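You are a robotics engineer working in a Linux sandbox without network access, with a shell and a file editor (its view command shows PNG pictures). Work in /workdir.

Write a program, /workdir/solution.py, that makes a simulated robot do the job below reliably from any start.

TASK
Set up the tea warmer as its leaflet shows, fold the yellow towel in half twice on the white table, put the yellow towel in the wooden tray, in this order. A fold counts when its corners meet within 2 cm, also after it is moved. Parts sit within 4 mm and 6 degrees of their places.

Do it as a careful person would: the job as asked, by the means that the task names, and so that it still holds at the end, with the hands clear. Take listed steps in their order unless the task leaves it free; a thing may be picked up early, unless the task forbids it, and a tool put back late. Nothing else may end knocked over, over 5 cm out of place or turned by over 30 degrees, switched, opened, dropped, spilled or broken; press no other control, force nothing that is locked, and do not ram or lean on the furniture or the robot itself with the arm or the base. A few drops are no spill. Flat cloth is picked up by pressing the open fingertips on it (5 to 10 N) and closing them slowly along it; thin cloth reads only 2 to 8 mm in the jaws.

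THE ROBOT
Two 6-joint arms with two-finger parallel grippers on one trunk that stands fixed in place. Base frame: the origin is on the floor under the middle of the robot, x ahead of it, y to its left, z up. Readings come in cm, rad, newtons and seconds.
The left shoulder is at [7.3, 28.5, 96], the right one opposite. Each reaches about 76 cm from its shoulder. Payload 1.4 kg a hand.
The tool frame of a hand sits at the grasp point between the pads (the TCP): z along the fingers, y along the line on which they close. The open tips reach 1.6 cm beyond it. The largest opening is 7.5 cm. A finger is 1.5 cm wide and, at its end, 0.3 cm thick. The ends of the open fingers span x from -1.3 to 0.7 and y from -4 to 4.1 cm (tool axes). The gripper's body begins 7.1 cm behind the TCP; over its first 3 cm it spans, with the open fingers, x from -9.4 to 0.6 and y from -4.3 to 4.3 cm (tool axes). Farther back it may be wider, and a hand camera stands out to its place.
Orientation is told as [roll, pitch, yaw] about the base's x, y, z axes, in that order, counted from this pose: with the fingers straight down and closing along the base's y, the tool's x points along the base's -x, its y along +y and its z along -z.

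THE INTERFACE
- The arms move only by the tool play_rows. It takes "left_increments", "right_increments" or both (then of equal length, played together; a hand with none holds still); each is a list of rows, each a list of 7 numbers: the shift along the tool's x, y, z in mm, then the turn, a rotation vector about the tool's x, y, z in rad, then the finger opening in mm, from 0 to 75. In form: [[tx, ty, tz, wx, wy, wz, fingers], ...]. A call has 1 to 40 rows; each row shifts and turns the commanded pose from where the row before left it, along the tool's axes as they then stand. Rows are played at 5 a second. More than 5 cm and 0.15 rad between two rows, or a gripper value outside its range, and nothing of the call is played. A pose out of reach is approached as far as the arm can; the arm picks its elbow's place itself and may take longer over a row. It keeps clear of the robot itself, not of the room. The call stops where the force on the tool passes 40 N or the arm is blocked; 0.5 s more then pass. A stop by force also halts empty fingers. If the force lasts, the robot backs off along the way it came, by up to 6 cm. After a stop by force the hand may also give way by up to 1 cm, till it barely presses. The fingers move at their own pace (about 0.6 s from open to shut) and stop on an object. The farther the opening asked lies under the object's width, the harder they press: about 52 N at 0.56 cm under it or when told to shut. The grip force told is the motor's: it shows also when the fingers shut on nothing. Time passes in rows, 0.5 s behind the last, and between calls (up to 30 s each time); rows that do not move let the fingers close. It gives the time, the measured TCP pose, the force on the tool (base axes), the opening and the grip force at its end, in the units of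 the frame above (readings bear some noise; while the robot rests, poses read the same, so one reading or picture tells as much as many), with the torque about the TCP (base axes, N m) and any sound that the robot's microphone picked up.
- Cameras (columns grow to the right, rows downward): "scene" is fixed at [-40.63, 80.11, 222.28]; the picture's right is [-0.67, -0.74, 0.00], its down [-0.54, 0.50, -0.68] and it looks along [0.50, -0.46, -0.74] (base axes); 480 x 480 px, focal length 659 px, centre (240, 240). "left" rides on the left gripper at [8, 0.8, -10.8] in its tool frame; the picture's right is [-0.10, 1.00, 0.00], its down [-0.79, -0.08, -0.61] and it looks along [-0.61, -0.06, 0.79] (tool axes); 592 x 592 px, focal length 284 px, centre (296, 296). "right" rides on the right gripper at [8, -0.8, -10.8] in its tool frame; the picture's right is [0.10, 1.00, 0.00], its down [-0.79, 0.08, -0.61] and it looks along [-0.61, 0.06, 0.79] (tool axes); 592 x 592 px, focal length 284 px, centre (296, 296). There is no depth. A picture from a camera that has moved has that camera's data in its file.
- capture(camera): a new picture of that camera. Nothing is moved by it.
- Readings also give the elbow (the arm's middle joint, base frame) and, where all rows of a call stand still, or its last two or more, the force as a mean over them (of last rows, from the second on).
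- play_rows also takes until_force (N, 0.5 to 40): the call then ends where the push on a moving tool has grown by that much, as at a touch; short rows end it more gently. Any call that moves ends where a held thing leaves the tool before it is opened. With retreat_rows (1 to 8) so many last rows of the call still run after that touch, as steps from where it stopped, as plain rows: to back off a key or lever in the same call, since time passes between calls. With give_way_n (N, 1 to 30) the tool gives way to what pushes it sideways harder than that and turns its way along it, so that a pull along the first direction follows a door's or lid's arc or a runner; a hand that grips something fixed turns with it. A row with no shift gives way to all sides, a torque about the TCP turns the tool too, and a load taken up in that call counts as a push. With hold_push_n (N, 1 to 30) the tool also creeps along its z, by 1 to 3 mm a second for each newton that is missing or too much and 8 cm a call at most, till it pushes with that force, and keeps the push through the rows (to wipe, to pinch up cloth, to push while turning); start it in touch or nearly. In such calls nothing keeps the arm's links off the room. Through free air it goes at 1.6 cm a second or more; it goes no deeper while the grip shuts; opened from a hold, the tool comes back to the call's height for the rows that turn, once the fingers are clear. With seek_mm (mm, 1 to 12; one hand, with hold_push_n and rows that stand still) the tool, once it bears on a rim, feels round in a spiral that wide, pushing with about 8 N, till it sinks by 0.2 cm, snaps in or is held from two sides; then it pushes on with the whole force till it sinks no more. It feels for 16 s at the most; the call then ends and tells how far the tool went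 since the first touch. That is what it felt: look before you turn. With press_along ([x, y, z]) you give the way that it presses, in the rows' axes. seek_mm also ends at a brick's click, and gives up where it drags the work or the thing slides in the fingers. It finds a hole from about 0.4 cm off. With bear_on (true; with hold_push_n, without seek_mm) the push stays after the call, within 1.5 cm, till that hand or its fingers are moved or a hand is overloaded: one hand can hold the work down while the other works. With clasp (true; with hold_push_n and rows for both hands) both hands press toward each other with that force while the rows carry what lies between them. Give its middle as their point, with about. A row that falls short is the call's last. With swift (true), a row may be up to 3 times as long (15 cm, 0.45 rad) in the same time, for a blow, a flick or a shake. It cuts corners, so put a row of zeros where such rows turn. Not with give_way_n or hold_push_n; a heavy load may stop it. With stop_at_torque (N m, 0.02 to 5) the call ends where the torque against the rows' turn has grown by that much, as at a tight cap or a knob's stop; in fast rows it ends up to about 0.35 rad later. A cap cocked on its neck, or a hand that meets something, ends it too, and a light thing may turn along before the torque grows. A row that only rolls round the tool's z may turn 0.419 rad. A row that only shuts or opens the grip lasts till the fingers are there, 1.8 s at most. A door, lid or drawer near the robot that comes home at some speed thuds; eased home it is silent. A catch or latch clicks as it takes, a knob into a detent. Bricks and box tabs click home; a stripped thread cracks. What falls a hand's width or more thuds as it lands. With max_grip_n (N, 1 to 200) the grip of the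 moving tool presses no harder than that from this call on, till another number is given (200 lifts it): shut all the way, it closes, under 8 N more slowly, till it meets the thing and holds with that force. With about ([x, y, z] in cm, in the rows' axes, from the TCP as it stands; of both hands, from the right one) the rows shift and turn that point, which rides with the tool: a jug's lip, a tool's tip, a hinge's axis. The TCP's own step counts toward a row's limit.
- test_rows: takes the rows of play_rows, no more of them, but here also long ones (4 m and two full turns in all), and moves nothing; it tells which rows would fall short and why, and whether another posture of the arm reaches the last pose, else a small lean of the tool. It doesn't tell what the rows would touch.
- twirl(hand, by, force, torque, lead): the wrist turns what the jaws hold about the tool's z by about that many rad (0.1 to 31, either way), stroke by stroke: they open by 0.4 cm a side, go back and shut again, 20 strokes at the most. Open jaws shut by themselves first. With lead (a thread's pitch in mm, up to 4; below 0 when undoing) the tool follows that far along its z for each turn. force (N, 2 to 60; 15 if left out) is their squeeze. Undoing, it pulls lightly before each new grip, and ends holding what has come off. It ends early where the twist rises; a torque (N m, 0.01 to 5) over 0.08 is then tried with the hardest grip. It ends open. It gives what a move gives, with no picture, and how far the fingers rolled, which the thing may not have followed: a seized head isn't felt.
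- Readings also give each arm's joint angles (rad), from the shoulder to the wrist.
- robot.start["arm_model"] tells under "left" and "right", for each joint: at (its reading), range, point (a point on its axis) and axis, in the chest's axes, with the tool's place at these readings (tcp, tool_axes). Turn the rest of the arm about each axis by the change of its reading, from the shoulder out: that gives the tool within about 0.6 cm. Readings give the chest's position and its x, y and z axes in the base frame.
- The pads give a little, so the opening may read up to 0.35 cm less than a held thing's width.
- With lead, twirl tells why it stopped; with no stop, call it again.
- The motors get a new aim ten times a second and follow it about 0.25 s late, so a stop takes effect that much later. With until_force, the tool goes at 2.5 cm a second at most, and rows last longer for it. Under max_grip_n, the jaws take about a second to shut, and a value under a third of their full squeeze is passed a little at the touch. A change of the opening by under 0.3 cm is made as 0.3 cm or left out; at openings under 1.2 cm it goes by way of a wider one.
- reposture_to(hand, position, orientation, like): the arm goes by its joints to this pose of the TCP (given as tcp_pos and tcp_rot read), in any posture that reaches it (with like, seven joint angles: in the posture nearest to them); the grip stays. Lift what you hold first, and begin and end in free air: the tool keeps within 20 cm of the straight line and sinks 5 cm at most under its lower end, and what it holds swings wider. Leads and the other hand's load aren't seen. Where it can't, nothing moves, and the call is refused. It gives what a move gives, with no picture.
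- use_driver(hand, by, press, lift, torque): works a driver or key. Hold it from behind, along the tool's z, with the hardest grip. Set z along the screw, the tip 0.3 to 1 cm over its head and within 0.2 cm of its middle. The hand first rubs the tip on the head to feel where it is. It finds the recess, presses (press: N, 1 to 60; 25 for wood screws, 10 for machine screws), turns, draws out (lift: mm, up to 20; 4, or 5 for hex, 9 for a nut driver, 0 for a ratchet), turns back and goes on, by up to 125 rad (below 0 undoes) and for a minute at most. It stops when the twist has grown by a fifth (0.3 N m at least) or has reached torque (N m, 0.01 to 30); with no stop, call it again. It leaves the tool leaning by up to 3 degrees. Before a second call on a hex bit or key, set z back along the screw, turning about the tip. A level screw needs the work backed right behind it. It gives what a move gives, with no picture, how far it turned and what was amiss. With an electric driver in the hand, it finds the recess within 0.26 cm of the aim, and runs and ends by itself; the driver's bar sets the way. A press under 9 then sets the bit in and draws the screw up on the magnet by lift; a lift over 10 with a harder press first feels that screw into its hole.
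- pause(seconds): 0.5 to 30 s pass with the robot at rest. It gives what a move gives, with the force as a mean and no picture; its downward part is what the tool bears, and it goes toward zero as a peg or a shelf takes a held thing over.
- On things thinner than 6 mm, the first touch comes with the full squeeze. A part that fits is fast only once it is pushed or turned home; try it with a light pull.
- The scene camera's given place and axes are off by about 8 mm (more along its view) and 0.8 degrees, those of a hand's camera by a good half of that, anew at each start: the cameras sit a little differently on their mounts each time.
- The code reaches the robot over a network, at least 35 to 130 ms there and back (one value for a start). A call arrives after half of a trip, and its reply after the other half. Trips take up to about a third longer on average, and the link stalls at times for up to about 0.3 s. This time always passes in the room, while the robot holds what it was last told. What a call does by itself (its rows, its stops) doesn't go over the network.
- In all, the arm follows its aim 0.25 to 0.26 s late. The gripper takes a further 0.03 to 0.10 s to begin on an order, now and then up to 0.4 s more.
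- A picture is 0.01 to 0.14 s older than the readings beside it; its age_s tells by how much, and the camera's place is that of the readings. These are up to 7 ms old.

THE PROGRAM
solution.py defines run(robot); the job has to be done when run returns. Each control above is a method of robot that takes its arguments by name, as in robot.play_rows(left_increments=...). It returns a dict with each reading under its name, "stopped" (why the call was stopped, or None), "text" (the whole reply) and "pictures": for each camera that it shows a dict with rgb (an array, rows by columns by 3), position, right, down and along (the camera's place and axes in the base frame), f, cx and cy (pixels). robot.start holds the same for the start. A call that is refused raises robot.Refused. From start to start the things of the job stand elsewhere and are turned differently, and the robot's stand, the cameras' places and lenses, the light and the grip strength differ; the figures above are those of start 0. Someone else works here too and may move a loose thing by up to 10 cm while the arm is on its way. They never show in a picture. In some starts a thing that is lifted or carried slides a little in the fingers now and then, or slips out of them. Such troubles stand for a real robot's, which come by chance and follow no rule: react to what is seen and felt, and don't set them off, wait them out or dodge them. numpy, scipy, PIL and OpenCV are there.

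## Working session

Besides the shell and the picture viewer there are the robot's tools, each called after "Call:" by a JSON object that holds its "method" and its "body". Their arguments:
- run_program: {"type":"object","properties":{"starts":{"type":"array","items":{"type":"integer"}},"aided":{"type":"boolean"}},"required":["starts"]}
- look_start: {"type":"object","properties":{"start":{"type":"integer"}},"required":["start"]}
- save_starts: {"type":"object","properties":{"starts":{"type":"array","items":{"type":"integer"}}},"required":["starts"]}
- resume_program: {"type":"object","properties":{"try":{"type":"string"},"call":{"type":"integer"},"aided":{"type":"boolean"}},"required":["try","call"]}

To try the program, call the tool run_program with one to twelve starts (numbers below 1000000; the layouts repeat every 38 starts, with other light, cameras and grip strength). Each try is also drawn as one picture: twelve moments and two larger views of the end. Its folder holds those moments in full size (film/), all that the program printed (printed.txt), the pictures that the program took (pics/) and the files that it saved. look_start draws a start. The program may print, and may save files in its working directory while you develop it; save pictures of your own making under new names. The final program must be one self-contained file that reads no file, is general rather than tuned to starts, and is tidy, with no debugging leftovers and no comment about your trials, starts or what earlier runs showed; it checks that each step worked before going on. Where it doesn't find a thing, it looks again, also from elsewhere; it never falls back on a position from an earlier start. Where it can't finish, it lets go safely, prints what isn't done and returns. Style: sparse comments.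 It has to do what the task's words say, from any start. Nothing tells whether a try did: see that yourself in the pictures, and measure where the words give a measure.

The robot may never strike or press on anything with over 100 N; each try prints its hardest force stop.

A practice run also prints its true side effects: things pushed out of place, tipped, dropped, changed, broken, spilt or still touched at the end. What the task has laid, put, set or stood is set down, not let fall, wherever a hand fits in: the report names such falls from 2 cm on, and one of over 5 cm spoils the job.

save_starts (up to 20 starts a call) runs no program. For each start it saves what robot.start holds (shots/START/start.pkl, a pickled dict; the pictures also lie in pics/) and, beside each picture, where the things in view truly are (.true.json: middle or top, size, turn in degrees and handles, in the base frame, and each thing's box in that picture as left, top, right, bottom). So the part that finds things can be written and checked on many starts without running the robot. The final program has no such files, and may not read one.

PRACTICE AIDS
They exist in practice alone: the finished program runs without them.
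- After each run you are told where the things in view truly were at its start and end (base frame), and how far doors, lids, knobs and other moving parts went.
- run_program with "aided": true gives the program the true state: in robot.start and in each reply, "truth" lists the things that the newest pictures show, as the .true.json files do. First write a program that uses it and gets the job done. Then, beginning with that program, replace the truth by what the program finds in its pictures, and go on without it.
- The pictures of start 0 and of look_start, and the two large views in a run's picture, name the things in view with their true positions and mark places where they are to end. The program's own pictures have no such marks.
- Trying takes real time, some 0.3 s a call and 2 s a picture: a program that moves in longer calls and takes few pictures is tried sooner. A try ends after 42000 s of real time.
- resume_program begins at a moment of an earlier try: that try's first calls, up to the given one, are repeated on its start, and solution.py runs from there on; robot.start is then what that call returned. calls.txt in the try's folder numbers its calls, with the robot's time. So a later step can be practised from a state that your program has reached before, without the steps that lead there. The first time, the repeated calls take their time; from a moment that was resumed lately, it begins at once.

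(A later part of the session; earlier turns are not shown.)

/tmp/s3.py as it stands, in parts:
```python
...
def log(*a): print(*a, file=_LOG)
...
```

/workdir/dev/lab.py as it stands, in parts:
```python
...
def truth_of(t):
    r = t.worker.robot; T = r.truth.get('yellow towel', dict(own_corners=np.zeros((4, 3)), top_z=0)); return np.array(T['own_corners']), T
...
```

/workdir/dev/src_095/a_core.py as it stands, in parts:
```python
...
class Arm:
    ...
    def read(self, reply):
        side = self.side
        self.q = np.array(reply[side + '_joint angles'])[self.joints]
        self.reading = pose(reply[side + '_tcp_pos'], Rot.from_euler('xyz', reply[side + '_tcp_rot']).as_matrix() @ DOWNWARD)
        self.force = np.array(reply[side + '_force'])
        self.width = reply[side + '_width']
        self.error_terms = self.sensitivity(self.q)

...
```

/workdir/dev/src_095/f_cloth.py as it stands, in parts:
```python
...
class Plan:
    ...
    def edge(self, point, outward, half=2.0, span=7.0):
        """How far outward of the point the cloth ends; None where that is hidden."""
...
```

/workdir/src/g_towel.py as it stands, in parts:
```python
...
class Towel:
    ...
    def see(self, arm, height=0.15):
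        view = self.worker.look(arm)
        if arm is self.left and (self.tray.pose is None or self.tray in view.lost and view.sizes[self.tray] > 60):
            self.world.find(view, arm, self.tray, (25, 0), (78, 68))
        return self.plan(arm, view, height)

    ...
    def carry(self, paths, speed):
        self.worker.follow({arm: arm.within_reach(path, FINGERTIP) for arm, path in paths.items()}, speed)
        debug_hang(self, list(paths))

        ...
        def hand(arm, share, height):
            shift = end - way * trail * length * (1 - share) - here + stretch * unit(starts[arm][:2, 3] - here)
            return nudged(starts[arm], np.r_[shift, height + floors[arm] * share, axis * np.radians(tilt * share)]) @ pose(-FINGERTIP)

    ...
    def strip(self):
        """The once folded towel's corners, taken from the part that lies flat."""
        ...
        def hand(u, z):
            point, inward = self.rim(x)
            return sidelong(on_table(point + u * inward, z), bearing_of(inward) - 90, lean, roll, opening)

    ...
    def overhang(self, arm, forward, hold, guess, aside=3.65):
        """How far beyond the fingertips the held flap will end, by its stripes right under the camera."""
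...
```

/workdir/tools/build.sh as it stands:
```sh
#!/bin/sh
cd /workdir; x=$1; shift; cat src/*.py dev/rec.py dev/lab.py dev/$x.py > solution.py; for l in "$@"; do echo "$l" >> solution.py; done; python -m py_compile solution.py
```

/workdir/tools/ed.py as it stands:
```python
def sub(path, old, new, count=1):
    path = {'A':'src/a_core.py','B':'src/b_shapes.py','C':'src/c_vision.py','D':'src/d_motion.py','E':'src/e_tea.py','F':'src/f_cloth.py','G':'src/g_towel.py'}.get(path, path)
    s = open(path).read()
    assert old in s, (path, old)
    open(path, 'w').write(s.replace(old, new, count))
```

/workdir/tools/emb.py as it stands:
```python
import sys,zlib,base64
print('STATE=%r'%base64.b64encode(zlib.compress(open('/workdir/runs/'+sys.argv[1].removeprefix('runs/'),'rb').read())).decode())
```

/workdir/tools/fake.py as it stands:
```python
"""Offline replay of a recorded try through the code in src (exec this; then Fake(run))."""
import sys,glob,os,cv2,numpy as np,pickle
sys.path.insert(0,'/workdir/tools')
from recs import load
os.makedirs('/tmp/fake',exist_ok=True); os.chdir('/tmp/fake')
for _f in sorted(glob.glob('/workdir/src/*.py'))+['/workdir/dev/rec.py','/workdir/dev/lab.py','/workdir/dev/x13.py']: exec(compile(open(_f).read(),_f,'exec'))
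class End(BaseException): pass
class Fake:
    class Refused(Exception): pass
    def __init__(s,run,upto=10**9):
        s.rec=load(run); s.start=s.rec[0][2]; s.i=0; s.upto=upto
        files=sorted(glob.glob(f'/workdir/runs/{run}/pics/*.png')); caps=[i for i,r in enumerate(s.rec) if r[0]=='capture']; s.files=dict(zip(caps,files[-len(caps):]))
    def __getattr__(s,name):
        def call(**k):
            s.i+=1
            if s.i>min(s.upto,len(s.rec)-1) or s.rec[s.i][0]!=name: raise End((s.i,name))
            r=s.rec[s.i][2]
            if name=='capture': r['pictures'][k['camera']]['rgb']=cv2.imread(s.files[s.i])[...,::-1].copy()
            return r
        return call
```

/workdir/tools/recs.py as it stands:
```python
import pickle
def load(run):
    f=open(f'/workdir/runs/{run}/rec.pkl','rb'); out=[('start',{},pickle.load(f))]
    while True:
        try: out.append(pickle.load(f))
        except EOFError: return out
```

```bash
cd /workdir && cat > tools/brief.sh <<'E'
#!/bin/sh
cd /workdir
for d in runs/$1_*; do echo "== $d"; grep -E "^RESULT (fold2|end |overhang|! )|^!|SLIPPED|LOST|Failed:|Error" $d/dev.txt | sed 's/^RESULT //; s/  */ /g' | cut -c1-110 | head -${2:-9}; done
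E
chmod +x tools/brief.sh; tools/brief.sh 098; python tools/seats.py 098 | cut -c1-30,88-200
```

```text
== runs/098_start76
overhang 3.9 3.89 [-1.75 0.35] 0.68 back 6.3
fold2 # 368 0-3 [-0.2 0. 0.3] 1-2 [-0.2 0.8] flap [0.7 0. ] max 1.1 top 2.3
end # 412 0-3 [0.1 0.1 0.3] 1-2 [ 0.8 -0.1] flap [ 0.05 -0.3 ] max 0.8 top 2.8
== runs/098_start77
overhang 3.9 4.13 [-0.05 -0.1 ] 0.86 back 6.7
fold2 # 312 0-3 [-0.1 -0.2 0.3] 1-2 [0. 0.7] flap [-0.15 -0.25] max 1.0 top 2.6
end # 354 0-3 [-0.1 0.3 0.4] 1-2 [ 0.8 -0.1] flap [-0.25 0.2 ] max 1.1 top 2.9
== runs/098_start78
overhang 3.9 4.54 [ 0.3 -0.45] 0.84 back 7.0
fold2 # 335 0-3 [-0.1 -0.6 0.3] 1-2 [0.1 0.6] flap [-0. 0.1] max 0.9 top 2.7
end # 380 0-3 [-0.7 -0.2 0.4] 1-2 [ 0.8 -0.3] flap [-0.15 0.65] max 1.5 top 4.4
== runs/098_start79
overhang 3.9 4.18 [ 0.6 -0.15] 0.82 back 7.1
fold2 # 359 0-3 [ 0.2 -0.2 0.3] 1-2 [-0.6 0.2] flap [0.5 0.5] max 1.2 top 2.8
end # 402 0-3 [ 0.1 -0.9 0.4] 1-2 [0.4 0.2] flap [ 0.65 -0.55] max 1.4 top 3.0
== runs/098_start80
overhang 3.9 4.33 [ 0.05 -0.3 ] 0.86 back 7.0
fold2 # 322 0-3 [-0.3 -1. 0.3] 1-2 [-0.4 0.4] flap [-0.25 -0.2 ] max 1.2 top 2.8
end # 365 0-3 [-0.5 -0.8 0.3] 1-2 [0.5 0.1] flap [-0.2 -0.05] max 1.1 top 3.5
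== runs/098_start81
overhang 3.9 3.83 [0.4 0.15] 0.87 back 6.6
fold2 # 334 0-3 [0.1 0. 0.3] 1-2 [-0.1 0.7] flap [ 0.5 -0.25] max 1.1 top 2.3
end # 377 0-3 [-0.1 0. 0.3] 1-2 [0.7 0. ] flap [-0.3 -0.4] max 1.1 top 3.0
== runs/098_start83
overhang 3.9 3.82 [-0.5 0.25] 0.64 back 6.7
fold2 # 337 0-3 [ 0.3 -0.1 0.3] 1-2 [-0.2 0.6] flap [ 0.45 -0.35] max 1.2 top 2.7
end # 381 0-3 [ 0.2 -1.3 0.3] 1-2 [ 0.6 -0.2] flap [-0.2 -0.45] max 1.3 top 3.4
== runs/098_start85
overhang 3.9 4.1 [ 0.2 -0.05] 0.77 back 6.6
fold2 # 338 0-3 [0. 0.1 0.3] 1-2 [-0.1 0.5] flap [-0.45 -0.2 ] max 0.9 top 3.1
end # 382 0-3 [ 0.2 -0.7 0.3] 1-2 [ 0.5 -0.2] flap [-0.15 0.35] max 1.0 top 3.8
== runs/098_start86
 LOST ginger [ 35.11 -41.15] [ 43.02 -34.96]
overhang 3.9 3.75 [0. 0.3] 0.91 back 6.8
fold2 # 323 0-3 [ 0.3 -0.1 0.3] 1-2 [-0.3 0.7] flap [0.5 1.4] max 1.9 top 2.8
end # 369 0-3 [ 0. -0.9 0.5] 1-2 [ 0.7 -0.2] flap [ 1.35 -0.55] max 2.2 top 3.4
== runs/098_start87
 LOST teapot [ 43.36 -45.28] [ 39.42 -48.41]
 LOST teapot [ 39.42 -48.42] [ 36.18 -51.03]
overhang 3.9 4.12 [ 0.3 -0.1] 0.88 back 7.4
fold2 # 346 0-3 [ 0.3 -0.2 0.2] 1-2 [0.2 0.8] flap [0.05 1.1 ] max 1.6 top 2.9
end # 390 0-3 [-0.3 -0.8 0.3] 1-2 [ 0.8 -0.5] flap [ 1.05 -0.05] max 1.6 top 4.0
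== runs/098_start88
overhang 3.9 2.71 [0.3 1.35] 0.9 back 6.4
fold2 # 321 0-3 [-0.3 -0.3 0.3] 1-2 [-0.2 0.6] flap [ 0.25 -0.05] max 1.0 top 2.3
end # 365 0-3 [-0.2 0.3 0.3] 1-2 [ 0.8 -0.1] flap [-0.1 -0.2] max 1.0 top 2.8
== runs/098_start89
overhang 3.9 4.16 [ 0.45 -0.1 ] 0.92 back 6.9
fold2 # 324 0-3 [ 0.4 -0.2 0.2] 1-2 [0. 0.7] flap [0.7 0.15] max 1.1 top 2.8
end # 368 0-3 [ 0.1 -1.1 0.3] 1-2 [ 0.6 -0.1] flap [ 0.25 -0.7 ] max 1.5 top 3.5
098_start76 pot -0.10  0.00 |i 0.00 -0.10 T2  0.00  0.00 |lid dn  0.14  0.08 pl  0.10  0.13 T  0.00  0.10
098_start77 pot  0.00 -0.10 |i 0.10  0.00 T2  0.00  0.00 |lid dn -0.09  0.07 pl -0.07  0.05 T  0.00  0.10
098_start78 pot -0.10 -0.10 |i 0.00  0.00 T2  0.00  0.00 |lid dn  0.05 -0.00 pl -0.01  0.02 T  0.00  0.10
098_start79 pot  0.00  0.10 |i-0.20  0.10 T2 -0.10  0.00 |lid dn -0.08 -0.08 pl -0.03 -0.08 T  0.00 -0.10
098_start80 pot  0.00  0.10 |i 0.20  0.10 T2 -0.10  0.00 |lid dn -0.02  0.01 pl  0.01  0.03 T  0.00  0.00
098_start81 pot  0.20  0.00 |i 0.20  0.00 T2  0.20  0.00 |lid dn  0.03  0.02 pl  0.05  0.06 T  0.10  0.00
098_start83 pot  0.00  0.00 |i 0.10  0.10 T2  0.10  0.10 |lid dn  0.02 -0.01 pl  0.07 -0.11 T  0.10 -0.10
098_start85 pot  0.10  0.00 |i 0.10  0.00 T2  0.10  0.00 |lid dn -0.02 -0.04 pl  0.02 -0.05 T  0.00  0.00
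098_start86 pot  0.00  0.20 |i 0.10  0.00 T2  0.00  0.10 |lid dn  0.02 -0.08 pl  0.02 -0.07 T  0.00 -0.10
098_start87 pot -0.10 -0.10 |i 0.00  0.10 T2  0.00  0.10 |lid dn  0.07  0.01 pl  0.07  0.06 T  0.10  0.00
098_start88 pot  0.00 -0.10 |i 0.10  0.10 T2  0.20 -0.10 |lid dn -0.09 -0.14 pl -0.10 -0.17 T  0.20 -0.20
098_start89 pot -0.10  0.10 |i 0.00  0.00 T2  0.00  0.00 |lid dn  0.07  0.03 pl  0.07  0.06 T  0.10  0.10
mean        pot -0.01  0.01 |i 0.06  0.03 T2  0.03  0.02 |lid dn  0.01 -0.01 pl  0.02 -0.01 T  0.05 -0.01
```

```bash
cd /workdir && for d in runs/098_start8[6795] runs/098_start76; do echo "== $d"; grep -E "^RESULT (far corner|overhang|landed|released|stroked|fold2|slid|turned|taken|on rim|inside|end )" $d/dev.txt | sed -n '/far corner/,$p' | sed 's/^RESULT //; s/  */ /g' | cut -c1-130; done; for d in runs/09[678]_*; do grep -E "^RESULT (released|stroked|fold2)" $d/dev.txt | sed -E 's/.*flap \[([^]]*)\].*top (.*)/\1 t\2 |/' | tr '\n' ' ' | sed 's/  */ /g'; echo $d; done
```

```text
== runs/098_start85
far corner 15 [ 0.42 -2.04] [-0.44 0.31]
overhang 3.9 4.1 [ 0.2 -0.05] 0.77 back 6.6
landed [-0.2 -0.3 1.5] [ 9. -4.5 9.4 -4.1 9.5 -4.6 9. -4.6]
released # 332 0-3 [0. 0.1 0.3] 1-2 [-0.1 0.5] flap [-0.45 -0.2 ] max 0.9 top 4.2
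stroked # 334 0-3 [0. 0.1 0.3] 1-2 [-0.1 0.5] flap [-0.45 -0.2 ] max 0.9 top 4.2
fold2 # 338 0-3 [0. 0.1 0.3] 1-2 [-0.1 0.5] flap [-0.45 -0.2 ] max 0.9 top 3.1
slid -60 # 349 0-3 [0. 0. 0.3] 1-2 [0.4 0.4] flap [-0.5 0.3] max 1.0 top 3.0
slid -37 # 358 0-3 [-0.1 0. 0.3] 1-2 [0.6 0.1] flap [-0.25 0.45] max 1.0 top 2.8
turned # 359 0-3 [-0.1 0. 0.3] 1-2 [0.6 0.1] flap [-0.25 0.45] max 1.0 top 2.8
taken 0.3
taken # 371 0-3 [ 0. -0.1 0.3] 1-2 [0.6 0.1] flap [-0.2 0.4] max 0.9 top 3.6
on rim # 373 0-3 [ 0. -0.5 0.2] 1-2 [0.6 0.1] flap [-0.2 0.1] max 1.7 top 6.3
inside # 375 0-3 [ 0.2 -0.8 0.2] 1-2 [ 0.5 -0.2] flap [-0.15 0.3 ] max 1.0 top 5.7
end # 382 0-3 [ 0.2 -0.7 0.3] 1-2 [ 0.5 -0.2] flap [-0.15 0.35] max 1.0 top 3.8
== runs/098_start86
far corner 15 [-0.1 -1.9] [-0.6 0.21]
overhang 3.9 3.75 [0. 0.3] 0.91 back 6.8
landed [ 0.3 -0.3 1.8] [ 9.9 -2.9 9.1 -3.9 9.4 -4.6 9.6 -2.8]
released # 317 0-3 [ 0.3 -0.1 0.3] 1-2 [-0.3 0.7] flap [0.5 1.4] max 1.9 top 2.8
stroked # 319 0-3 [ 0.3 -0.1 0.3] 1-2 [-0.3 0.7] flap [0.5 1.4] max 1.9 top 2.8
fold2 # 323 0-3 [ 0.3 -0.1 0.3] 1-2 [-0.3 0.7] flap [0.5 1.4] max 1.9 top 2.8
slid -60 # 335 0-3 [ 0.1 -0.3 0.5] 1-2 [0.4 0.6] flap [1.15 0.55] max 1.8 top 2.6
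slid -53 # 344 0-3 [-0.2 -0.3 0.5] 1-2 [0.8 0.1] flap [ 1.1 -0.6] max 1.8 top 2.4
turned # 345 0-3 [-0.2 -0.3 0.5] 1-2 [0.8 0.1] flap [ 1.1 -0.6] max 1.8 top 2.4
taken 0.24
taken # 358 0-3 [-0.1 -0.4 0.6] 1-2 [0.8 0.1] flap [ 1.15 -0.65] max 1.9 top 3.1
on rim # 360 0-3 [-0.1 -0.7 0. ] 1-2 [ 0.8 -0.2] flap [ 1.25 -0.65] max 2.0 top 6.3
inside # 362 0-3 [ 0. -0.9 0.4] 1-2 [ 0.7 -0.3] flap [ 1.35 -0.6 ] max 2.2 top 5.5
end # 369 0-3 [ 0. -0.9 0.5] 1-2 [ 0.7 -0.2] flap [ 1.35 -0.55] max 2.2 top 3.4
== runs/098_start87
far corner 15 [-0.02 -0.64] [-0.22 0.17]
overhang 3.9 4.12 [ 0.3 -0.1] 0.88 back 7.4
landed [ 0.3 -0.3 1.7] [ 9.4 -3.1 9.4 -3.7 9.2 -4.5 9.2 -2.9]
released # 340 0-3 [ 0.2 -0.2 0.2] 1-2 [0.2 0.8] flap [-0. 1.1] max 1.6 top 3.8
stroked # 342 0-3 [ 0.2 -0.2 0.2] 1-2 [0.2 0.8] flap [-0. 1.1] max 1.6 top 3.8
fold2 # 346 0-3 [ 0.3 -0.2 0.2] 1-2 [0.2 0.8] flap [0.05 1.1 ] max 1.6 top 2.9
slid -60 # 358 0-3 [-0.1 -0.4 0.2] 1-2 [0.8 0.2] flap [0.85 0.6 ] max 1.6 top 2.9
slid -40 # 367 0-3 [-0.3 -0.2 0.2] 1-2 [ 0.8 -0.4] flap [ 1.05 -0.1 ] max 1.6 top 3.1
turned # 367 0-3 [-0.3 -0.2 0.2] 1-2 [ 0.8 -0.4] flap [ 1.05 -0.1 ] max 1.6 top 3.1
taken 0.29
taken # 379 0-3 [-0.3 -0.2 0.3] 1-2 [ 0.8 -0.5] flap [ 1.05 -0.15] max 1.7 top 4.0
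on rim # 381 0-3 [-0.3 -0.6 0.1] 1-2 [ 0.8 -0.3] flap [ 1.05 -0.25] max 1.7 top 7.1
inside # 383 0-3 [-0.3 -0.7 0.3] 1-2 [ 0.8 -0.5] flap [1.15 0. ] max 1.7 top 6.1
end # 390 0-3 [-0.3 -0.8 0.3] 1-2 [ 0.8 -0.5] flap [ 1.05 -0.05] max 1.6 top 4.0
== runs/098_start89
far corner 15 [ 0.05 -1.23] [-0.31 0.29]
overhang 3.9 4.16 [ 0.45 -0.1 ] 0.92 back 6.9
landed [ 0.3 -0.4 1.8] [ 9.7 -3.7 8.8 -3.4 8.8 -4.1 9.3 -3.5]
released # 318 0-3 [ 0.4 -0.2 0.2] 1-2 [0. 0.7] flap [0.7 0.15] max 1.1 top 2.9
stroked # 320 0-3 [ 0.4 -0.2 0.2] 1-2 [0. 0.7] flap [0.7 0.15] max 1.1 top 2.9
fold2 # 324 0-3 [ 0.4 -0.2 0.2] 1-2 [0. 0.7] flap [0.7 0.15] max 1.1 top 2.8
slid -60 # 335 0-3 [ 0. -0.4 0.3] 1-2 [0.5 0.3] flap [ 0.45 -0.55] max 1.2 top 2.9
slid -36 # 344 0-3 [-0.2 -0.4 0.3] 1-2 [ 0.7 -0.1] flap [ 0.05 -0.75] max 1.2 top 2.5
turned # 344 0-3 [-0.2 -0.4 0.3] 1-2 [ 0.7 -0.1] flap [ 0.05 -0.75] max 1.2 top 2.5
taken 0.25
taken # 357 0-3 [-0.2 -0.5 0.3] 1-2 [0.7 0. ] flap [ 0.05 -0.75] max 1.2 top 3.4
on rim # 359 0-3 [-0.2 -0.8 0. ] 1-2 [ 0.7 -0.1] flap [ 0.05 -0.65] max 1.1 top 6.3
inside # 361 0-3 [ 0.1 -1.1 0.3] 1-2 [ 0.6 -0.1] flap [ 0.25 -0.8 ] max 1.6 top 6.2
end # 368 0-3 [ 0.1 -1.1 0.3] 1-2 [ 0.6 -0.1] flap [ 0.25 -0.7 ] max 1.5 top 3.5
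== runs/098_start76
far corner 15 [ 0.52 -2.13] [-0.25 0.07]
overhang 3.9 3.89 [-1.75 0.35] 0.68 back 6.3
landed [ 0.1 -0.2 1.5] [ 9.3 -3.6 8.6 -3.2 8.8 -4. 9.5 -3.6]
released # 362 0-3 [-0.2 0. 0.3] 1-2 [-0.2 0.8] flap [0.7 0. ] max 1.1 top 2.3
stroked # 364 0-3 [-0.2 0. 0.3] 1-2 [-0.2 0.8] flap [0.7 0. ] max 1.1 top 2.3
fold2 # 368 0-3 [-0.2 0. 0.3] 1-2 [-0.2 0.8] flap [0.7 0. ] max 1.1 top 2.3
slid -60 # 378 0-3 [-0.2 0.2 0.3] 1-2 [0.6 0.6] flap [ 0.3 -0.5] max 1.0 top 2.3
slid -39 # 387 0-3 [0. 0.1 0.3] 1-2 [0.8 0.2] flap [-0.1 -0.55] max 1.0 top 2.3
turned # 388 0-3 [0. 0.1 0.3] 1-2 [0.8 0.2] flap [-0.1 -0.55] max 1.0 top 2.3
taken 0.24
taken # 401 0-3 [0. 0.1 0.3] 1-2 [0.8 0.2] flap [-0. -0.55] max 1.0 top 3.2
on rim # 403 0-3 [0.2 0. 0.5] 1-2 [ 0.8 -0.1] flap [ 0. -0.35] max 0.8 top 6.4
inside # 405 0-3 [0.2 0.2 0.3] 1-2 [ 0.7 -0.2] flap [ 0.05 -0.3 ] max 0.8 top 5.9
end # 412 0-3 [0.1 0.1 0.3] 1-2 [ 0.8 -0.1] flap [ 0.05 -0.3 ] max 0.8 top 2.8
0.2 0.55 t3.7 | 0.2 0.55 t3.7 | 0.25 0.55 t3.3 | runs/096_start45
runs/096_start55
0.3 0.35 t3.0 | 0.3 0.35 t3.0 | 0.3 0.35 t3.0 | runs/096_start56
0.45 0.5 t2.8 | 0.45 0.5 t2.8 | 0.45 0.5 t2.8 | runs/096_start57
 0.5 -0.6 t3.7 | 0.5 -0.6 t3.7 | 0.55 -0.6 t2.6 | runs/096_start58
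 0.1 -0.3 t4.0 | 0.1 -0.3 t4.1 | 0.1 -0.3 t2.9 | runs/096_start60
0.15 0. t3.1 | 0.15 0. t3.1 | 0.15 0. t3.1 | runs/096_start62
0.35 0.5 t2.7 | 0.35 0.5 t2.7 | 0.35 0.5 t2.7 | runs/096_start65
1.1 0.45 t2.8 | 1.1 0.45 t2.8 | 1.1 0.45 t2.8 | runs/096_start66
0. 0.15 t2.9 | 0. 0.15 t2.9 | 0. 0.15 t2.9 | runs/096_start67
0.05 0.45 t3.5 | 0.05 0.45 t3.5 | 0.1 0.45 t2.7 | runs/096_start68
0.45 0.15 t2.5 | 0.45 0.15 t2.5 | 0.45 0.15 t2.5 | runs/096_start71
 0.5 -0.25 t2.4 | 0.5 -0.25 t2.4 | 0.5 -0.25 t2.4 | runs/097_start38
-0.35 0.25 t4.3 | -0.35 0.25 t4.3 | -0.3 0.25 t3.2 | runs/097_start42
 0.75 -0.05 t2.9 | 0.75 -0.05 t2.9 | 0.75 -0.05 t2.9 | runs/097_start44
0.35 0.05 t2.7 | 0.35 0.05 t2.7 | 0.35 0.05 t2.7 | runs/097_start63
runs/097_start64
 0. -0.05 t2.7 | 0. -0.05 t2.7 | 0. -0.05 t2.7 | runs/097_start73
 0.5 -0. t2.8 | 0.5 -0. t2.8 | 0.5 -0. t2.7 | runs/097_start74
 0.1 -0.25 t2.9 | 0.1 -0.25 t2.9 | 0.1 -0.25 t2.9 | runs/097_start75
 0.1 -0.3 t3.0 | 0.1 -0.3 t3.0 | 0.1 -0.3 t2.8 | runs/097_start84
-0.2 -0.55 t3.0 | -0.2 -0.55 t3.0 | -0.2 -0.55 t2.5 | runs/097_start90
0.75 0.25 t2.9 | 0.75 0.25 t2.9 | 0.75 0.25 t2.9 | runs/097_start93
-0.25 0.25 t2.6 | -0.25 0.25 t2.6 | -0.2 0.25 t2.5 | runs/097_start96
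0.7 0. t2.3 | 0.7 0. t2.3 | 0.7 0. t2.3 | runs/098_start76
-0.15 -0.25 t2.7 | -0.15 -0.25 t2.7 | -0.15 -0.25 t2.6 | runs/098_start77
-0. 0.1 t3.9 | -0. 0.1 t3.9 | -0. 0.1 t2.7 | runs/098_start78
0.5 0.5 t2.8 | 0.5 0.5 t2.8 | 0.5 0.5 t2.8 | runs/098_start79
-0.25 -0.2 t4.1 | -0.25 -0.2 t4.1 | -0.25 -0.2 t2.8 | runs/098_start80
 0.5 -0.25 t2.3 | 0.5 -0.25 t2.3 | 0.5 -0.25 t2.3 | runs/098_start81
 0.45 -0.35 t2.8 | 0.45 -0.35 t2.8 | 0.45 -0.35 t2.7 | runs/098_start83
-0.45 -0.2 t4.2 | -0.45 -0.2 t4.2 | -0.45 -0.2 t3.1 | runs/098_start85
0.5 1.4 t2.8 | 0.5 1.4 t2.8 | 0.5 1.4 t2.8 | runs/098_start86
-0. 1.1 t3.8 | -0. 1.1 t3.8 | 0.05 1.1 t2.9 | runs/098_start87
 0.25 -0.05 t2.3 | 0.25 -0.05 t2.3 | 0.25 -0.05 t2.3 | runs/098_start88
0.7 0.15 t2.9 | 0.7 0.15 t2.9 | 0.7 0.15 t2.8 | runs/098_start89
```

```bash
cd /workdir && for s in 86 87 89; do sed -n '/RESULT far corner/,/RESULT fold2/p' runs/098_start$s/dev.txt | grep -E "^  #|hang" | cut -c1-150; echo; done; grep -n "def debug_hang" -A10 dev/rec.py | head -20
```

```text
  #308 t407 l n13 [ 41.23 -12.09  77.97] [-47. -16.  13.] F [-0.1, 1.0, 0.1] w 0.27 13.5    20.2s
  #309 capture {'camera': 'left'} 1.2s
   hang 309 [ 40.8 -12.1   2.4] [0.27]  [ 9.5 -1.4  4.3  8.7 -5.7  0.1  9.  -6.3  0.2  9.3 -2.4  3.2]
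  #310 capture {'camera': 'left'} 1.8s
RESULT overhang 3.9 3.75 [0.  0.3] 0.91 back 6.8
  #311 t409 l n5 [ 40.93 -14.24  78.17] [-48. -16.  13.] F [-1.4, 2.4, 1.1] w 0.27 13.7    11.2s
  #312 capture {'camera': 'left'} 1.2s
   hang 312 [ 40.5 -14.2   2.4] [0.27]  [ 9.6 -1.3  4.2  9.3 -4.5  0.1  9.6 -5.2  0.2  9.4 -2.2  3.2]
  #313 t412 l n12 [ 41.02 -15.49  78.14] [-17. -22.   4.] F [-2.3, 2.8, 1.5] w 0.27 13.1    16.4s
  #314 capture {'camera': 'left'} 1.3s
   hang 314 [ 40.7 -14.8   1.8] [0.27]  [ 9.6 -2.1  2.9  9.1 -3.9  0.1  9.4 -4.6  0.2  9.3 -2.5  2.1]
  #315 t419 l n5 [ 41.02 -15.52  78.01] [-17. -22.   4.] F [0.7, -0.5, 0.3] w 2.97 0.0 {'max_grip_n': 200}   27.9s
  #316 t422 l n10 [ 40.44 -20.59  82.39] [-20. -23.   5.] F [-1.6, 2.0, -0.8] w 2.97 0.0    6.9s
  #317 capture {'camera': 'left'} 0.7s
   hang 317 [ 40.2 -20.1   5.9] [2.97]  [10.4  2.4  0.8  9.6  1.4  0.1  9.9  0.7  0.2 10.1  2.5  0.5]
  #318 t428 l n28 [ 47.4  -19.55  82.14] [-34. -19.   9.] F [-0.2, 0.9, -0.4] w 0.0 39.1    4.0s
  #319 capture {'camera': 'left'} 0.6s
   hang 319 [ 47.1 -19.4   5.9] [0.0]  [ 3.5  1.7  0.8  2.7  0.7  0.1  3.  -0.   0.2  3.2  1.8  0.5]
  #320 t436 l n33 [ 33.31 -19.3   82.34] [-22. -21.   5.] F [1.9, -3.1, -0.2] w 0.0 39.3    6.0s
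  #321 capture {'camera': 'left'} 0.9s
   hang 321 [ 33.  -18.7   5.9] [0.0]  [17.6  1.   0.8 16.8  0.   0.1 17.1 -0.7  0.2 17.3  1.1  0.5]
  #322 t438 l n9 [ 41.13 -11.98  85.93] [ -0. -23.   0.] F [-0.3, -0.1, -0.1] w 0.0 39.9    1.6s
  #323 capture {'camera': 'left'} 0.7s

  #331 t432 l n13 [36.66  3.16 76.88] [-46. -15.  10.] F [-0.5, 1.2, 0.0] w 0.23 56.1    17.2s
  #332 capture {'camera': 'left'} 1.3s
   hang 332 [36.2  2.3  2.1] [0.23]  [ 9.   2.3  3.6  9.3 -5.8  0.1  9.  -6.6  0.2  9.  -1.6  3.7]
  #333 capture {'camera': 'left'} 1.3s
RESULT overhang 3.9 4.12 [ 0.3 -0.1] 0.88 back 7.4
  #334 t434 l n4 [36.72  1.19 77.12] [-46. -15.  10.] F [-0.5, 0.4, -0.3] w 0.23 55.9    9.7s
  #335 capture {'camera': 'left'} 1.3s
   hang 335 [36.3  0.4  2.3] [0.23]  [ 8.8  2.4  3.7  9.6 -4.2  0.1  9.4 -5.   0.2  9.1 -1.3  3.7]
  #336 t437 l n12 [36.89  0.27 77.17] [-15. -20.   1.] F [-2.0, 1.5, 1.8] w 0.23 56.1    17.4s
  #337 capture {'camera': 'left'} 1.5s
   hang 337 [36.5 -0.1  1.7] [0.23]  [ 9.1 -2.1  3.2  9.4 -3.7  0.1  9.2 -4.5  0.2  8.9 -2.3  2.3]
  #338 t439 l n5 [36.84  0.4  77.06] [-14. -20.   1.] F [-0.6, 0.0, 0.3] w 3.02 0.1 {'max_grip_n': 200}   7.7s
  #339 t442 l n10 [36.39 -4.65 81.43] [-14. -19.   1.] F [0.3, -0.9, -1.1] w 3.02 0.0    11.6s
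  #340 capture {'camera': 'left'} 1.0s
   hang 340 [35.9 -5.1  5.9] [3.02]  [10.   1.9  0.8 10.   1.3  0.1  9.8  0.5  0.3  9.8  2.1  0.6]
  #341 t448 l n28 [43.29 -4.91 81.33] [-32. -18.   7.] F [0.3, 0.5, -0.8] w 0.0 42.4    4.5s
  #342 capture {'camera': 'left'} 1.0s
   hang 342 [42.8 -5.6  6.2] [0.0]  [3.1 2.4 0.8 3.1 1.8 0.1 2.9 1.  0.3 2.9 2.6 0.6]
  #343 t455 l n32 [29.3  -3.73 81.47] [-20. -19.   3.] F [0.3, 0.3, -0.6] w 0.0 41.8    8.8s
  #344 capture {'camera': 'left'} 0.7s
   hang 344 [28.7 -4.4  6.1] [0.0]  [17.3  1.2  0.8 17.2  0.6  0.1 17.  -0.2  0.3 17.   1.4  0.6]
  #345 t458 l n9 [37.32  3.71 83.4 ] [  1. -10.  -1.] F [0.7, 0.5, 0.2] w 0.0 42.1    1.7s
  #346 capture {'camera': 'left'} 0.6s

  #309 t388 l n13 [41.4   2.24 77.14] [-45. -15.  12.] F [-1.1, 1.3, 1.4] w 0.23 56.1    16.9s
  #310 capture {'camera': 'left'} 1.1s
   hang 310 [41.   1.8  2.2] [0.23]  [ 9.5 -0.6  4.5  9.  -6.   0.1  9.  -6.6  0.2  9.3 -2.3  3.5]
  #311 capture {'camera': 'left'} 1.2s
RESULT overhang 3.9 4.16 [ 0.45 -0.1 ] 0.92 back 6.9
  #312 t390 l n4 [41.43  0.3  77.38] [-46. -15.  12.] F [-1.3, 0.7, 1.1] w 0.23 55.7    12.3s
  #313 capture {'camera': 'left'} 1.1s
   hang 313 [41.  -0.1  2.3] [0.23]  [ 9.7  0.1  4.4  9.  -4.1  0.1  9.  -4.8  0.2  9.5 -2.1  3.7]
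  #314 t393 l n12 [41.57 -0.84 77.53] [-16. -21.   3.] F [-0.2, 0.7, 0.6] w 0.23 56.3    18.8s
  #315 capture {'camera': 'left'} 1.2s
   hang 315 [41.2 -0.8  1.8] [0.23]  [ 9.4 -1.9  3.9  8.8 -3.4  0.1  8.8 -4.   0.2  9.  -3.1  2.3]
  #316 t395 l n5 [41.41 -0.69 77.29] [-15. -21.   3.] F [-0.8, 0.5, -0.5] w 3.04 0.1 {'max_grip_n': 200}   8.5s
  #317 t398 l n10 [40.98 -5.92 81.78] [-14. -21.   2.] F [-1.1, 0.4, -0.4] w 3.04 0.0    7.5s
  #318 capture {'camera': 'left'} 0.7s
   hang 318 [40.6 -5.9  5.9] [3.04]  [10.3  1.4  0.7  9.4  1.7  0.1  9.4  1.   0.3  9.9  1.6  0.5]
  #319 t404 l n28 [48.1  -5.73 81.58] [-33. -18.   8.] F [-1.2, 0.8, -0.1] w 0.0 38.6    4.0s
  #320 capture {'camera': 'left'} 0.6s
   hang 320 [47.7 -6.   6. ] [0.0]  [3.2 1.5 0.7 2.3 1.8 0.1 2.3 1.1 0.3 2.8 1.7 0.5]
  #321 t411 l n32 [33.95 -4.7  81.69] [-20. -21.   4.] F [-0.6, 1.2, -1.0] w 0.0 38.7    9.1s
  #322 capture {'camera': 'left'} 0.6s
   hang 322 [33.5 -4.9  6. ] [0.0]  [17.4  0.4  0.7 16.5  0.7  0.1 16.5 -0.   0.3 17.   0.6  0.5]
  #323 t414 l n9 [41.73  2.44 83.93] [  1. -12.  -1.] F [-0.9, 0.7, 0.8] w 0.0 38.3    1.6s
  #324 capture {'camera': 'left'} 0.6s
```

```bash
cd /workdir && python tools/pm.py 4 330 96,30,496,380 098_start86:310,315,317,323 098_start87:333,337,340,346 098_start89:311,315,318,324
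```

```text
(no output)
```

View /workdir/view/m.png

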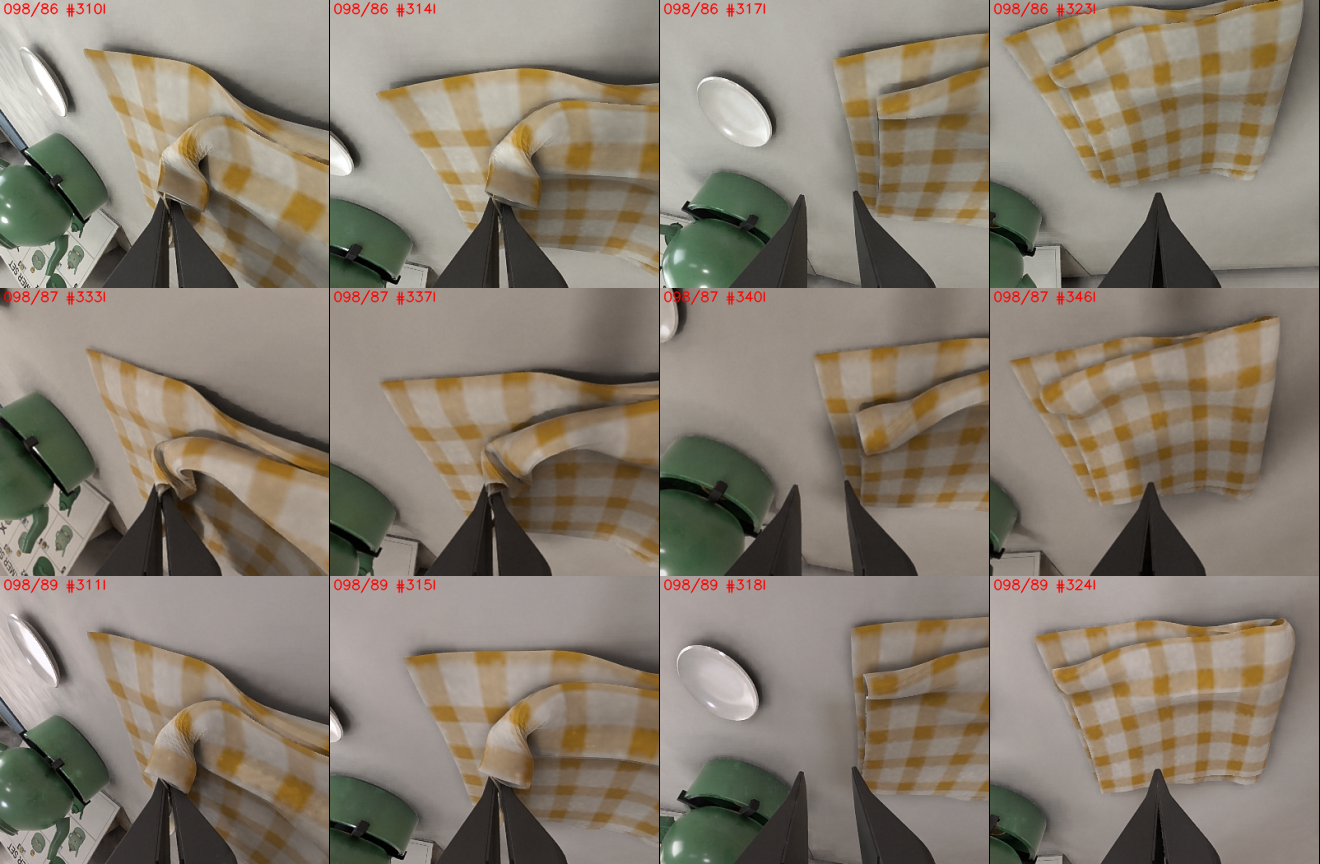

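```bash
cd /workdir && cat > /tmp/drag.py <<'E'
import re,glob,sys,numpy as np
def vecs(l): return [np.array([float(x) for x in re.findall(r'-?\d+\.?\d*',s)]) for s in re.findall(r'\[([^\]]*)\]',l)]
for run in sys.argv[1:]:
  for d in sorted(glob.glob(f'runs/{run}_*')):
    L=open(d+'/dev.txt').read().split('\n')
    k=[i for i,l in enumerate(L) if l.startswith('RESULT far corner')]
    if not k: continue
    k=k[0]; H=[l for l in L[:k] if l.strip().startswith('hang')][-1:]+[l for l in L[k:] if l.strip().startswith('hang')][:4]
    P=[(vecs(l)[0],vecs(l)[2].reshape(4,3)) for l in H]
    y=[t[1]+c[[1,2],1].mean() for t,c in P]
    far=vecs(L[k])[-1]
    oh=float([l for l in L[k:] if l.startswith('RESULT overhang')][0].split()[3])
    la=vecs([l for l in L[k:] if l.startswith('RESULT landed')][0]); c=la[1].reshape(4,2)
    fl=vecs([l for l in L[k:] if l.startswith('RESULT released')][0])[2]
    print(d[5:],'drag',np.round(np.diff(y),1),'seen err %.1f'%far[-1],'oh %.1f true %.1f'%(oh,-c[[0,3],1].mean()),'land',la[0][1:],'tipz',[t[2] for t,_ in P[1:4]],'flap',fl[1])
E
python /tmp/drag.py 096 097 098 | sed 's/np.float64//g; s/  */ /g'
```

```text
096_start45 drag [0. 0. 0. 0.] seen err 0.2 oh 3.3 true 2.5 land [-0.2 1.5] tipz [(2.4), (2.4), (1.5)] flap 0.55
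096_start56 drag [-0. 0. -0. 0.] seen err 0.5 oh 4.7 true 3.8 land [-0.3 1.6] tipz [(2.2), (2.4), (1.6)] flap 0.35
096_start57 drag [ 0. -0. 0. 0.] seen err 0.3 oh 4.9 true 3.8 land [-0.1 1.5] tipz [(2.4), (2.3), (1.5)] flap 0.5
096_start58 drag [-0. 0. 0. 0.] seen err 0.2 oh 4.3 true 4.3 land [-0.2 1.5] tipz [(2.3), (2.4), (1.5)] flap -0.6
096_start60 drag [-0. 0. -0. 0.] seen err 0.3 oh 4.2 true 4.7 land [0.1 1.7] tipz [(2.1), (2.5), (1.7)] flap -0.3
096_start62 drag [-0.1 0. 0. -0. ] seen err 0.2 oh 2.6 true 2.7 land [-0.1 1.5] tipz [(2.1), (2.5), (1.5)] flap 0.0
096_start65 drag [-0. -0. 0.1 0. ] seen err 0.1 oh 4.2 true 3.0 land [-0.5 1.9] tipz [(2.3), (2.3), (1.9)] flap 0.5
096_start66 drag [-0.1 0. 0. 0. ] seen err 0.2 oh 4.4 true 3.0 land [-0.4 1.8] tipz [(2.3), (2.3), (1.8)] flap 0.45
096_start67 drag [-0. 0. -0. 0.] seen err 0.3 oh 4.5 true 3.6 land [-0.3 1.5] tipz [(2.3), (2.4), (1.5)] flap 0.15
096_start68 drag [-0.1 0. 0. 0. ] seen err 0.2 oh 4.6 true 4.2 land [-0.2 1.7] tipz [(2.4), (2.2), (1.7)] flap 0.45
096_start71 drag [-0.1 0. -0. -0. ] seen err 0.2 oh 4.4 true 3.6 land [-0.2 1.8] tipz [(2.1), (2.3), (1.8)] flap 0.15
097_start38 drag [ 0. 0. -0. 0.] seen err 0.1 oh 4.1 true 3.9 land [-0.2 1.7] tipz [(2.4), (2.2), (1.7)] flap -0.25
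097_start42 drag [-0. -0. 0. -0.] seen err 0.4 oh 4.5 true 4.2 land [-0.2 1.6] tipz [(2.4), (2.3), (1.6)] flap 0.25
097_start44 drag [0. 0. 0. 0.] seen err 0.4 oh 4.1 true 3.6 land [-0.1 1.7] tipz [(2.3), (2.3), (1.7)] flap -0.05
097_start63 drag [ 0. -0. 0. 0.] seen err 0.3 oh 4.3 true 4.7 land [-0.2 1.7] tipz [(2.2), (2.2), (1.7)] flap 0.05
097_start73 drag [0. 0. 0. 0.] seen err 0.1 oh 4.2 true 3.8 land [-0.2 1.6] tipz [(2.2), (2.4), (1.6)] flap -0.05
097_start74 drag [-0.1 0. 0. 0. ] seen err 0.2 oh 3.8 true 3.0 land [-0.2 1.9] tipz [(2.3), (2.5), (1.9)] flap -0.0
097_start75 drag [ 0. -0.1 0. 0. ] seen err 0.1 oh 4.1 true 3.9 land [-0.2 1.6] tipz [(2.2), (2.4), (1.6)] flap -0.25
097_start84 drag [-0. 0. 0. 0.] seen err 0.7 oh 3.9 true 3.9 land [-0. 1.7] tipz [(2.2), (2.4), (1.7)] flap -0.3
097_start90 drag [ 0. -0. 0. 0.] seen err 0.1 oh 4.2 true 4.2 land [-0.1 1.9] tipz [(2.2), (2.3), (1.9)] flap -0.55
097_start93 drag [-0. -0.1 0. -0. ] seen err 0.3 oh 3.9 true 3.0 land [-0.3 1.6] tipz [(2.4), (2.3), (1.6)] flap 0.25
097_start96 drag [-0. -0.2 -0.1 -0. ] seen err 0.2 oh 4.3 true 4.0 land [-0.3 1.8] tipz [(2.2), (2.2), (1.8)] flap 0.25
098_start76 drag [-0.1 -0. 0. 0. ] seen err 0.1 oh 3.9 true 3.6 land [-0.2 1.5] tipz [(2.2), (2.4), (1.5)] flap 0.0
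098_start77 drag [ 0. -0.1 0.1 0. ] seen err 0.5 oh 4.1 true 3.8 land [-0.1 1.6] tipz [(2.3), (2.2), (1.6)] flap -0.25
098_start78 drag [0. 0. 0. 0.] seen err 0.3 oh 4.5 true 4.3 land [-0.3 1.6] tipz [(2.4), (2.1), (1.6)] flap 0.1
098_start79 drag [-0.1 -0. 0. 0. ] seen err 0.3 oh 4.2 true 3.9 land [-0.2 1.6] tipz [(2.4), (2.4), (1.6)] flap 0.5
098_start80 drag [ 0. 0. -0. 0.] seen err 0.3 oh 4.3 true 4.6 land [-0.2 1.5] tipz [(2.4), (2.3), (1.5)] flap -0.2
098_start81 drag [-0. -0.1 0. 0. ] seen err 0.3 oh 3.8 true 4.1 land [-0.3 1.6] tipz [(2.2), (2.4), (1.6)] flap -0.25
098_start83 drag [ 0. -0. 0. 0.] seen err 0.1 oh 3.8 true 3.8 land [-0.2 1.6] tipz [(2.2), (2.3), (1.6)] flap -0.35
098_start85 drag [-0.1 -0.4 0. -0. ] seen err 0.3 oh 4.1 true 4.5 land [-0.3 1.5] tipz [(2.4), (2.4), (1.5)] flap -0.2
098_start86 drag [-0.1 -0.9 -0. 0. ] seen err 0.2 oh 3.8 true 2.8 land [-0.3 1.8] tipz [(2.4), (2.4), (1.8)] flap 1.4
098_start87 drag [-0.1 -0.3 0. 0. ] seen err 0.2 oh 4.1 true 3.0 land [-0.3 1.7] tipz [(2.1), (2.3), (1.7)] flap 1.1
098_start88 drag [0. 0. 0. 0.] seen err 0.3 oh 2.7 true 2.2 land [-0.1 1.6] tipz [(2.4), (2.3), (1.6)] flap -0.05
098_start89 drag [ 0. -0. 0. -0.1] seen err 0.3 oh 4.2 true 3.6 land [-0.4 1.8] tipz [(2.2), (2.3), (1.8)] flap 0.15
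```

```bash
cd /workdir && cat tools/rb.sh dev/x21.py; grep STATE runs/098_start8[567]/dev.txt; python - <<'E'
import sys; sys.path.insert(0,'tools')
from ed import sub
sub('G','''        flap = self.overhang(arm, forward, hold, flap)
        goal = end - forward * (flap - 0.4)
        self.carry({arm: [hand(goal, -0.2, 2.3)]}, 0.5)
''','''        goal, reached = end - forward * (self.overhang(arm, forward, hold, flap) - 0.5), None
        for _ in range(4):  # the flap may drag the lower half along
            before, reached = reached, self.see(arm, 0.3).edge(end + 3.6 * across, forward, 1.5, 4.0)
            log('RESULT lower end', reached, (truth_of(self)[0][:, :2] - end) @ forward)
            if None not in (before, reached):
                if reached < before + 0.25:
                    break
                goal = goal + forward * min(reached - before, 1.5)
            self.carry({arm: [hand(goal, -0.2, 2.3)]}, 0.5)
''')
E
```

```text
#!/bin/sh
# rb.sh xN run/state.pkl [lines]
cd /workdir; x=$1; st=$2; shift; shift; tools/build.sh $x "$@"; python tools/emb.py $st >> solution.py
def run(robot):
    robot = Rec(robot)
    try:
        if 'STATE' in globals():
            w = load_state(robot, STATE); t = Towel(w); t.corners = w.corners; unkeep(t, w)
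            if w.things['teapot'].pose[2, 3] < 77: pretend(w)
        else:
            w = quick_start(robot); t = Towel(w); debug_step(w, None, t, 5)
        for k, step in ((1, t.first_fold), (2, t.second_fold), (3, t.into_tray)):
            if FROM <= k <= UPTO:
                step(**K.get(k, {})); debug_step(w, None, t, 5 - k)
    except Exception:
        log(traceback.format_exc()); print(traceback.format_exc()[-100:])
FROM, UPTO, K = 1, 3, {}
runs/098_start85/dev.txt:STATE state0.pkl call 232
runs/098_start85/dev.txt:STATE state1.pkl call 310
runs/098_start85/dev.txt:STATE state2.pkl call 338
runs/098_start85/dev.txt:STATE state3.pkl call 382
runs/098_start85/dev.txt:STATE state4.pkl call 387
runs/098_start86/dev.txt:STATE state0.pkl call 215
runs/098_start86/dev.txt:STATE state1.pkl call 294
runs/098_start86/dev.txt:STATE state2.pkl call 323
runs/098_start86/dev.txt:STATE state3.pkl call 369
runs/098_start86/dev.txt:STATE state4.pkl call 374
runs/098_start87/dev.txt:STATE state0.pkl call 230
runs/098_start87/dev.txt:STATE state1.pkl call 308
runs/098_start87/dev.txt:STATE state2.pkl call 346
runs/098_start87/dev.txt:STATE state3.pkl call 390
runs/098_start87/dev.txt:STATE state4.pkl call 395
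```

```bash
cd /workdir && tools/rb.sh x21 runs/098_start86/state1.pkl "FROM,UPTO,K=2,3,{}" && echo ok
```

```text
ok
```

Call:
{"method": "resume_program", "body": {"try": "098_start86", "call": 294, "aided": true}}

```text
start 86: the program ran to its end; ended at 535 s after 75 calls; force stops 0; side effects: none; picture: runs/099_start86/film.png
truly, at the start (base frame, cm): green tea warmer middle [54.0, -34.5, 76.5], turned -45.0 degrees; tealight middle [52.3, -66.4, 74.8], turned -24.0 degrees; cross grate middle [37.8, -47.4, 74.6], turned -47.0 degrees; green teapot middle [53.9, -57.0, 78.4], turned 180.0 degrees; ginger piece middle [35.3, -41.1, 74.8], turned -75.0 degrees; steel infuser middle [53.0, -45.5, 77.0], turned -90.0 degrees; blooming tea ball middle [39.6, -29.0, 76.0], turned -98.0 degrees; green teapot lid middle [35.9, -65.1, 75.9], turned 93.0 degrees; yellow towel middle [51.5, -7.1, 74.1], its own corners [[35.4, 11.2, 74.2], [36.6, -25.0, 74.3], [66.7, -24.9, 74.1], [65.5, 11.4, 74.1]], 100% lying open; white table top [56.5, -18.0, 74.0], turned -90.0 degrees; towel tray top [49.3, 23.6, 74.5], turned -1.0 degrees; wooden tray middle [49.3, 23.6, 75.2], turned -1.0 degrees; little dish middle [39.6, -29.0, 74.6], turned -98.0 degrees; gingerbread roof middle [31.5, -90.5, 75.2], turned 0.0 degrees
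truly, at the end (base frame, cm): green tea warmer middle [54.0, -34.5, 76.5], turned -45.0 degrees; cross grate middle [53.9, -34.4, 78.8], turned -45.0 degrees; green teapot middle [53.9, -34.4, 83.8], turned -135.0 degrees; green teapot lid middle [54.0, -34.6, 89.6], turned 112.0 degrees; yellow towel middle [48.5, 23.9, 75.0], its own corners [[40.0, 15.9, 75.2], [40.7, 16.7, 74.6], [39.9, 16.8, 74.7], [39.8, 17.0, 75.0]], 27% lying open; white table top [56.5, -18.0, 74.0], turned -90.0 degrees; towel tray top [49.3, 23.6, 74.5], turned -1.0 degrees; wooden tray middle [49.3, 23.6, 75.2], turned -1.0 degrees; little dish middle [39.6, -29.0, 74.6], turned -98.0 degrees
```

```bash
cd /workdir && d=runs/$(ls runs | tail -1); echo $d; grep -E "^RESULT (far corner|overhang|lower|landed|released|fold2|end )|Error" $d/dev.txt | sed 's/^RESULT //; s/  */ /g' | cut -c1-130
```

```text
runs/099_start86
far corner 15 [ 0.1 -1.8] [-0.51 0.23]
overhang 3.9 2.52 [0.65 1.5 ] 0.67 back 6.8
lower end 1.930000000000005 [-5.92 -0.48 0.21 -4.92]
lower end 1.6300000000000048 [-2.31 -0.48 0.21 -1.11]
landed [-0.1 -0.2 1.5] [ 9.5 -2.8 9.2 -1.7 9.4 -2.4 9.5 -2.6]
released # 318 0-3 [ 0. -0.2 0.3] 1-2 [-0.2 0.7] flap [ 0.2 -0.65] max 1.3 top 3.5
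fold2 # 324 0-3 [ 0. -0.2 0.3] 1-2 [-0.2 0.7] flap [ 0.2 -0.65] max 1.3 top 3.4
end # 369 0-3 [ 0.2 -1.1 0.2] 1-2 [ 0.8 -0.1] flap [-0.4 -0.3] max 1.2 top 3.8
```

```bash
cd /workdir && grep -B3 "RESULT lower" runs/099_start86/dev.txt | grep capture; ls runs/099_start86 | grep plan | tr '\n' ' '; grep -n "def debug_plan" -A9 dev/rec.py; cat tools/replay_oh.py | head -40; cat /tmp/oh.py | head -20
```

```text
  #310 capture {'camera': 'left'} 2.3s
  #313 capture {'camera': 'left'} 0.9s
plan_296.jpg plan_306.jpg plan_309.jpg plan_310.jpg plan_313.jpg plan_324.jpg plan_334.jpg plan_344.jpg plan_347.jpg import sys,glob,os,cv2,numpy as np,pickle
sys.path.insert(0,'/workdir/tools')
from recs import load
run_=sys.argv[1]; os.makedirs('/tmp/fake/'+run_,exist_ok=True); os.chdir('/tmp/fake/'+run_)
src=open('/workdir/tools/fake.py').read(); 
exec(open(f'/workdir/runs/{run_}/solution.py').read())
exec(src[src.index('class End'):])
cv2.imwrite=lambda *a,**k:None
debug_look=lambda *a:None
OUT={}
_oh=Towel.overhang; _see=Towel.see; _plan=Towel.plan
def plan(self,arm,view,*a):
    p=_plan(self,arm,view,*a); self.last=p,view; return p
def oh(self,arm,forward,hold,guess):
    r=_oh(self,arm,forward,hold,guess); p,v=self.last
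    pk=lambda p:dict(seen=p.seen,cloth=p.cloth,yellow=p.yellow.astype(np.float16))
    OUT.update(sheet=dict(origin=self.sheet.origin,outline=self.sheet.outline,plan=pk(self.sheet.plan)),plan=pk(p),rgb=v.rgb,white=v.white,pose=v.pose,f=v.f,centre=v.centre,arm=arm.pose,mount=arm.mount,forward=forward,hold=hold,guess=guess,beyond=r,truth=truth_of(self)[0],C=self.corners)
    pickle.dump(OUT,open(f'/workdir/dev/oh/{run_}.pkl','wb')); print(run_,round(r,2)); raise End()
Towel.overhang=oh; Towel.plan=plan
try: run(Fake(run_))
except End as e:
    if not OUT: print(run_,'end',e)
import glob,pickle,re,numpy as np,cv2,os
os.makedirs('/tmp/fake',exist_ok=True); os.chdir('/tmp/fake')
for _f in sorted(glob.glob('/workdir/src/*.py'))+['/workdir/dev/rec.py']: exec(compile(open(_f).read(),_f,'exec'))
def mk(d):
    p=Plan.__new__(Plan); p.__dict__.update(d); p.yellow=p.yellow.astype(np.float32); return p
D=[]
for f in sorted(glob.glob('/workdir/dev/oh/*.pkl')):
    d=pickle.load(open(f,'rb')); d['name']=n=f.split('/')[-1][:-4]
    L=open(f'/workdir/runs/{n}/dev.txt').read()
    v=lambda s:np.array([float(x) for x in re.findall(r'-?\d+\.?\d*',s)])
    l=[x for x in L.split('\n') if x.startswith('RESULT landed')][0]; l=v(l); d['landed']=l[:3]; d['rel']=l[3:].reshape(4,2)
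    l=[x for x in L.split('\n') if x.startswith('RESULT fold2')][0]; d['flap']=v(l[l.index('flap'):])[:2]
    d['tip']=apply(d['arm'],FINGERTIP); d['plan']=mk(d['plan']); d['sheet']['plan']=mk(d['sheet']['plan'])
    view=View.__new__(View); view.rgb=d['rgb']; view.f=d['f']; view.centre=d['centre']; view.pose=d['pose']; view.image=cv2.GaussianBlur(d['rgb'].astype(np.float32),(0,0),.7)/d['white'].astype(np.float32); d['view']=view
    D.append(d)
```

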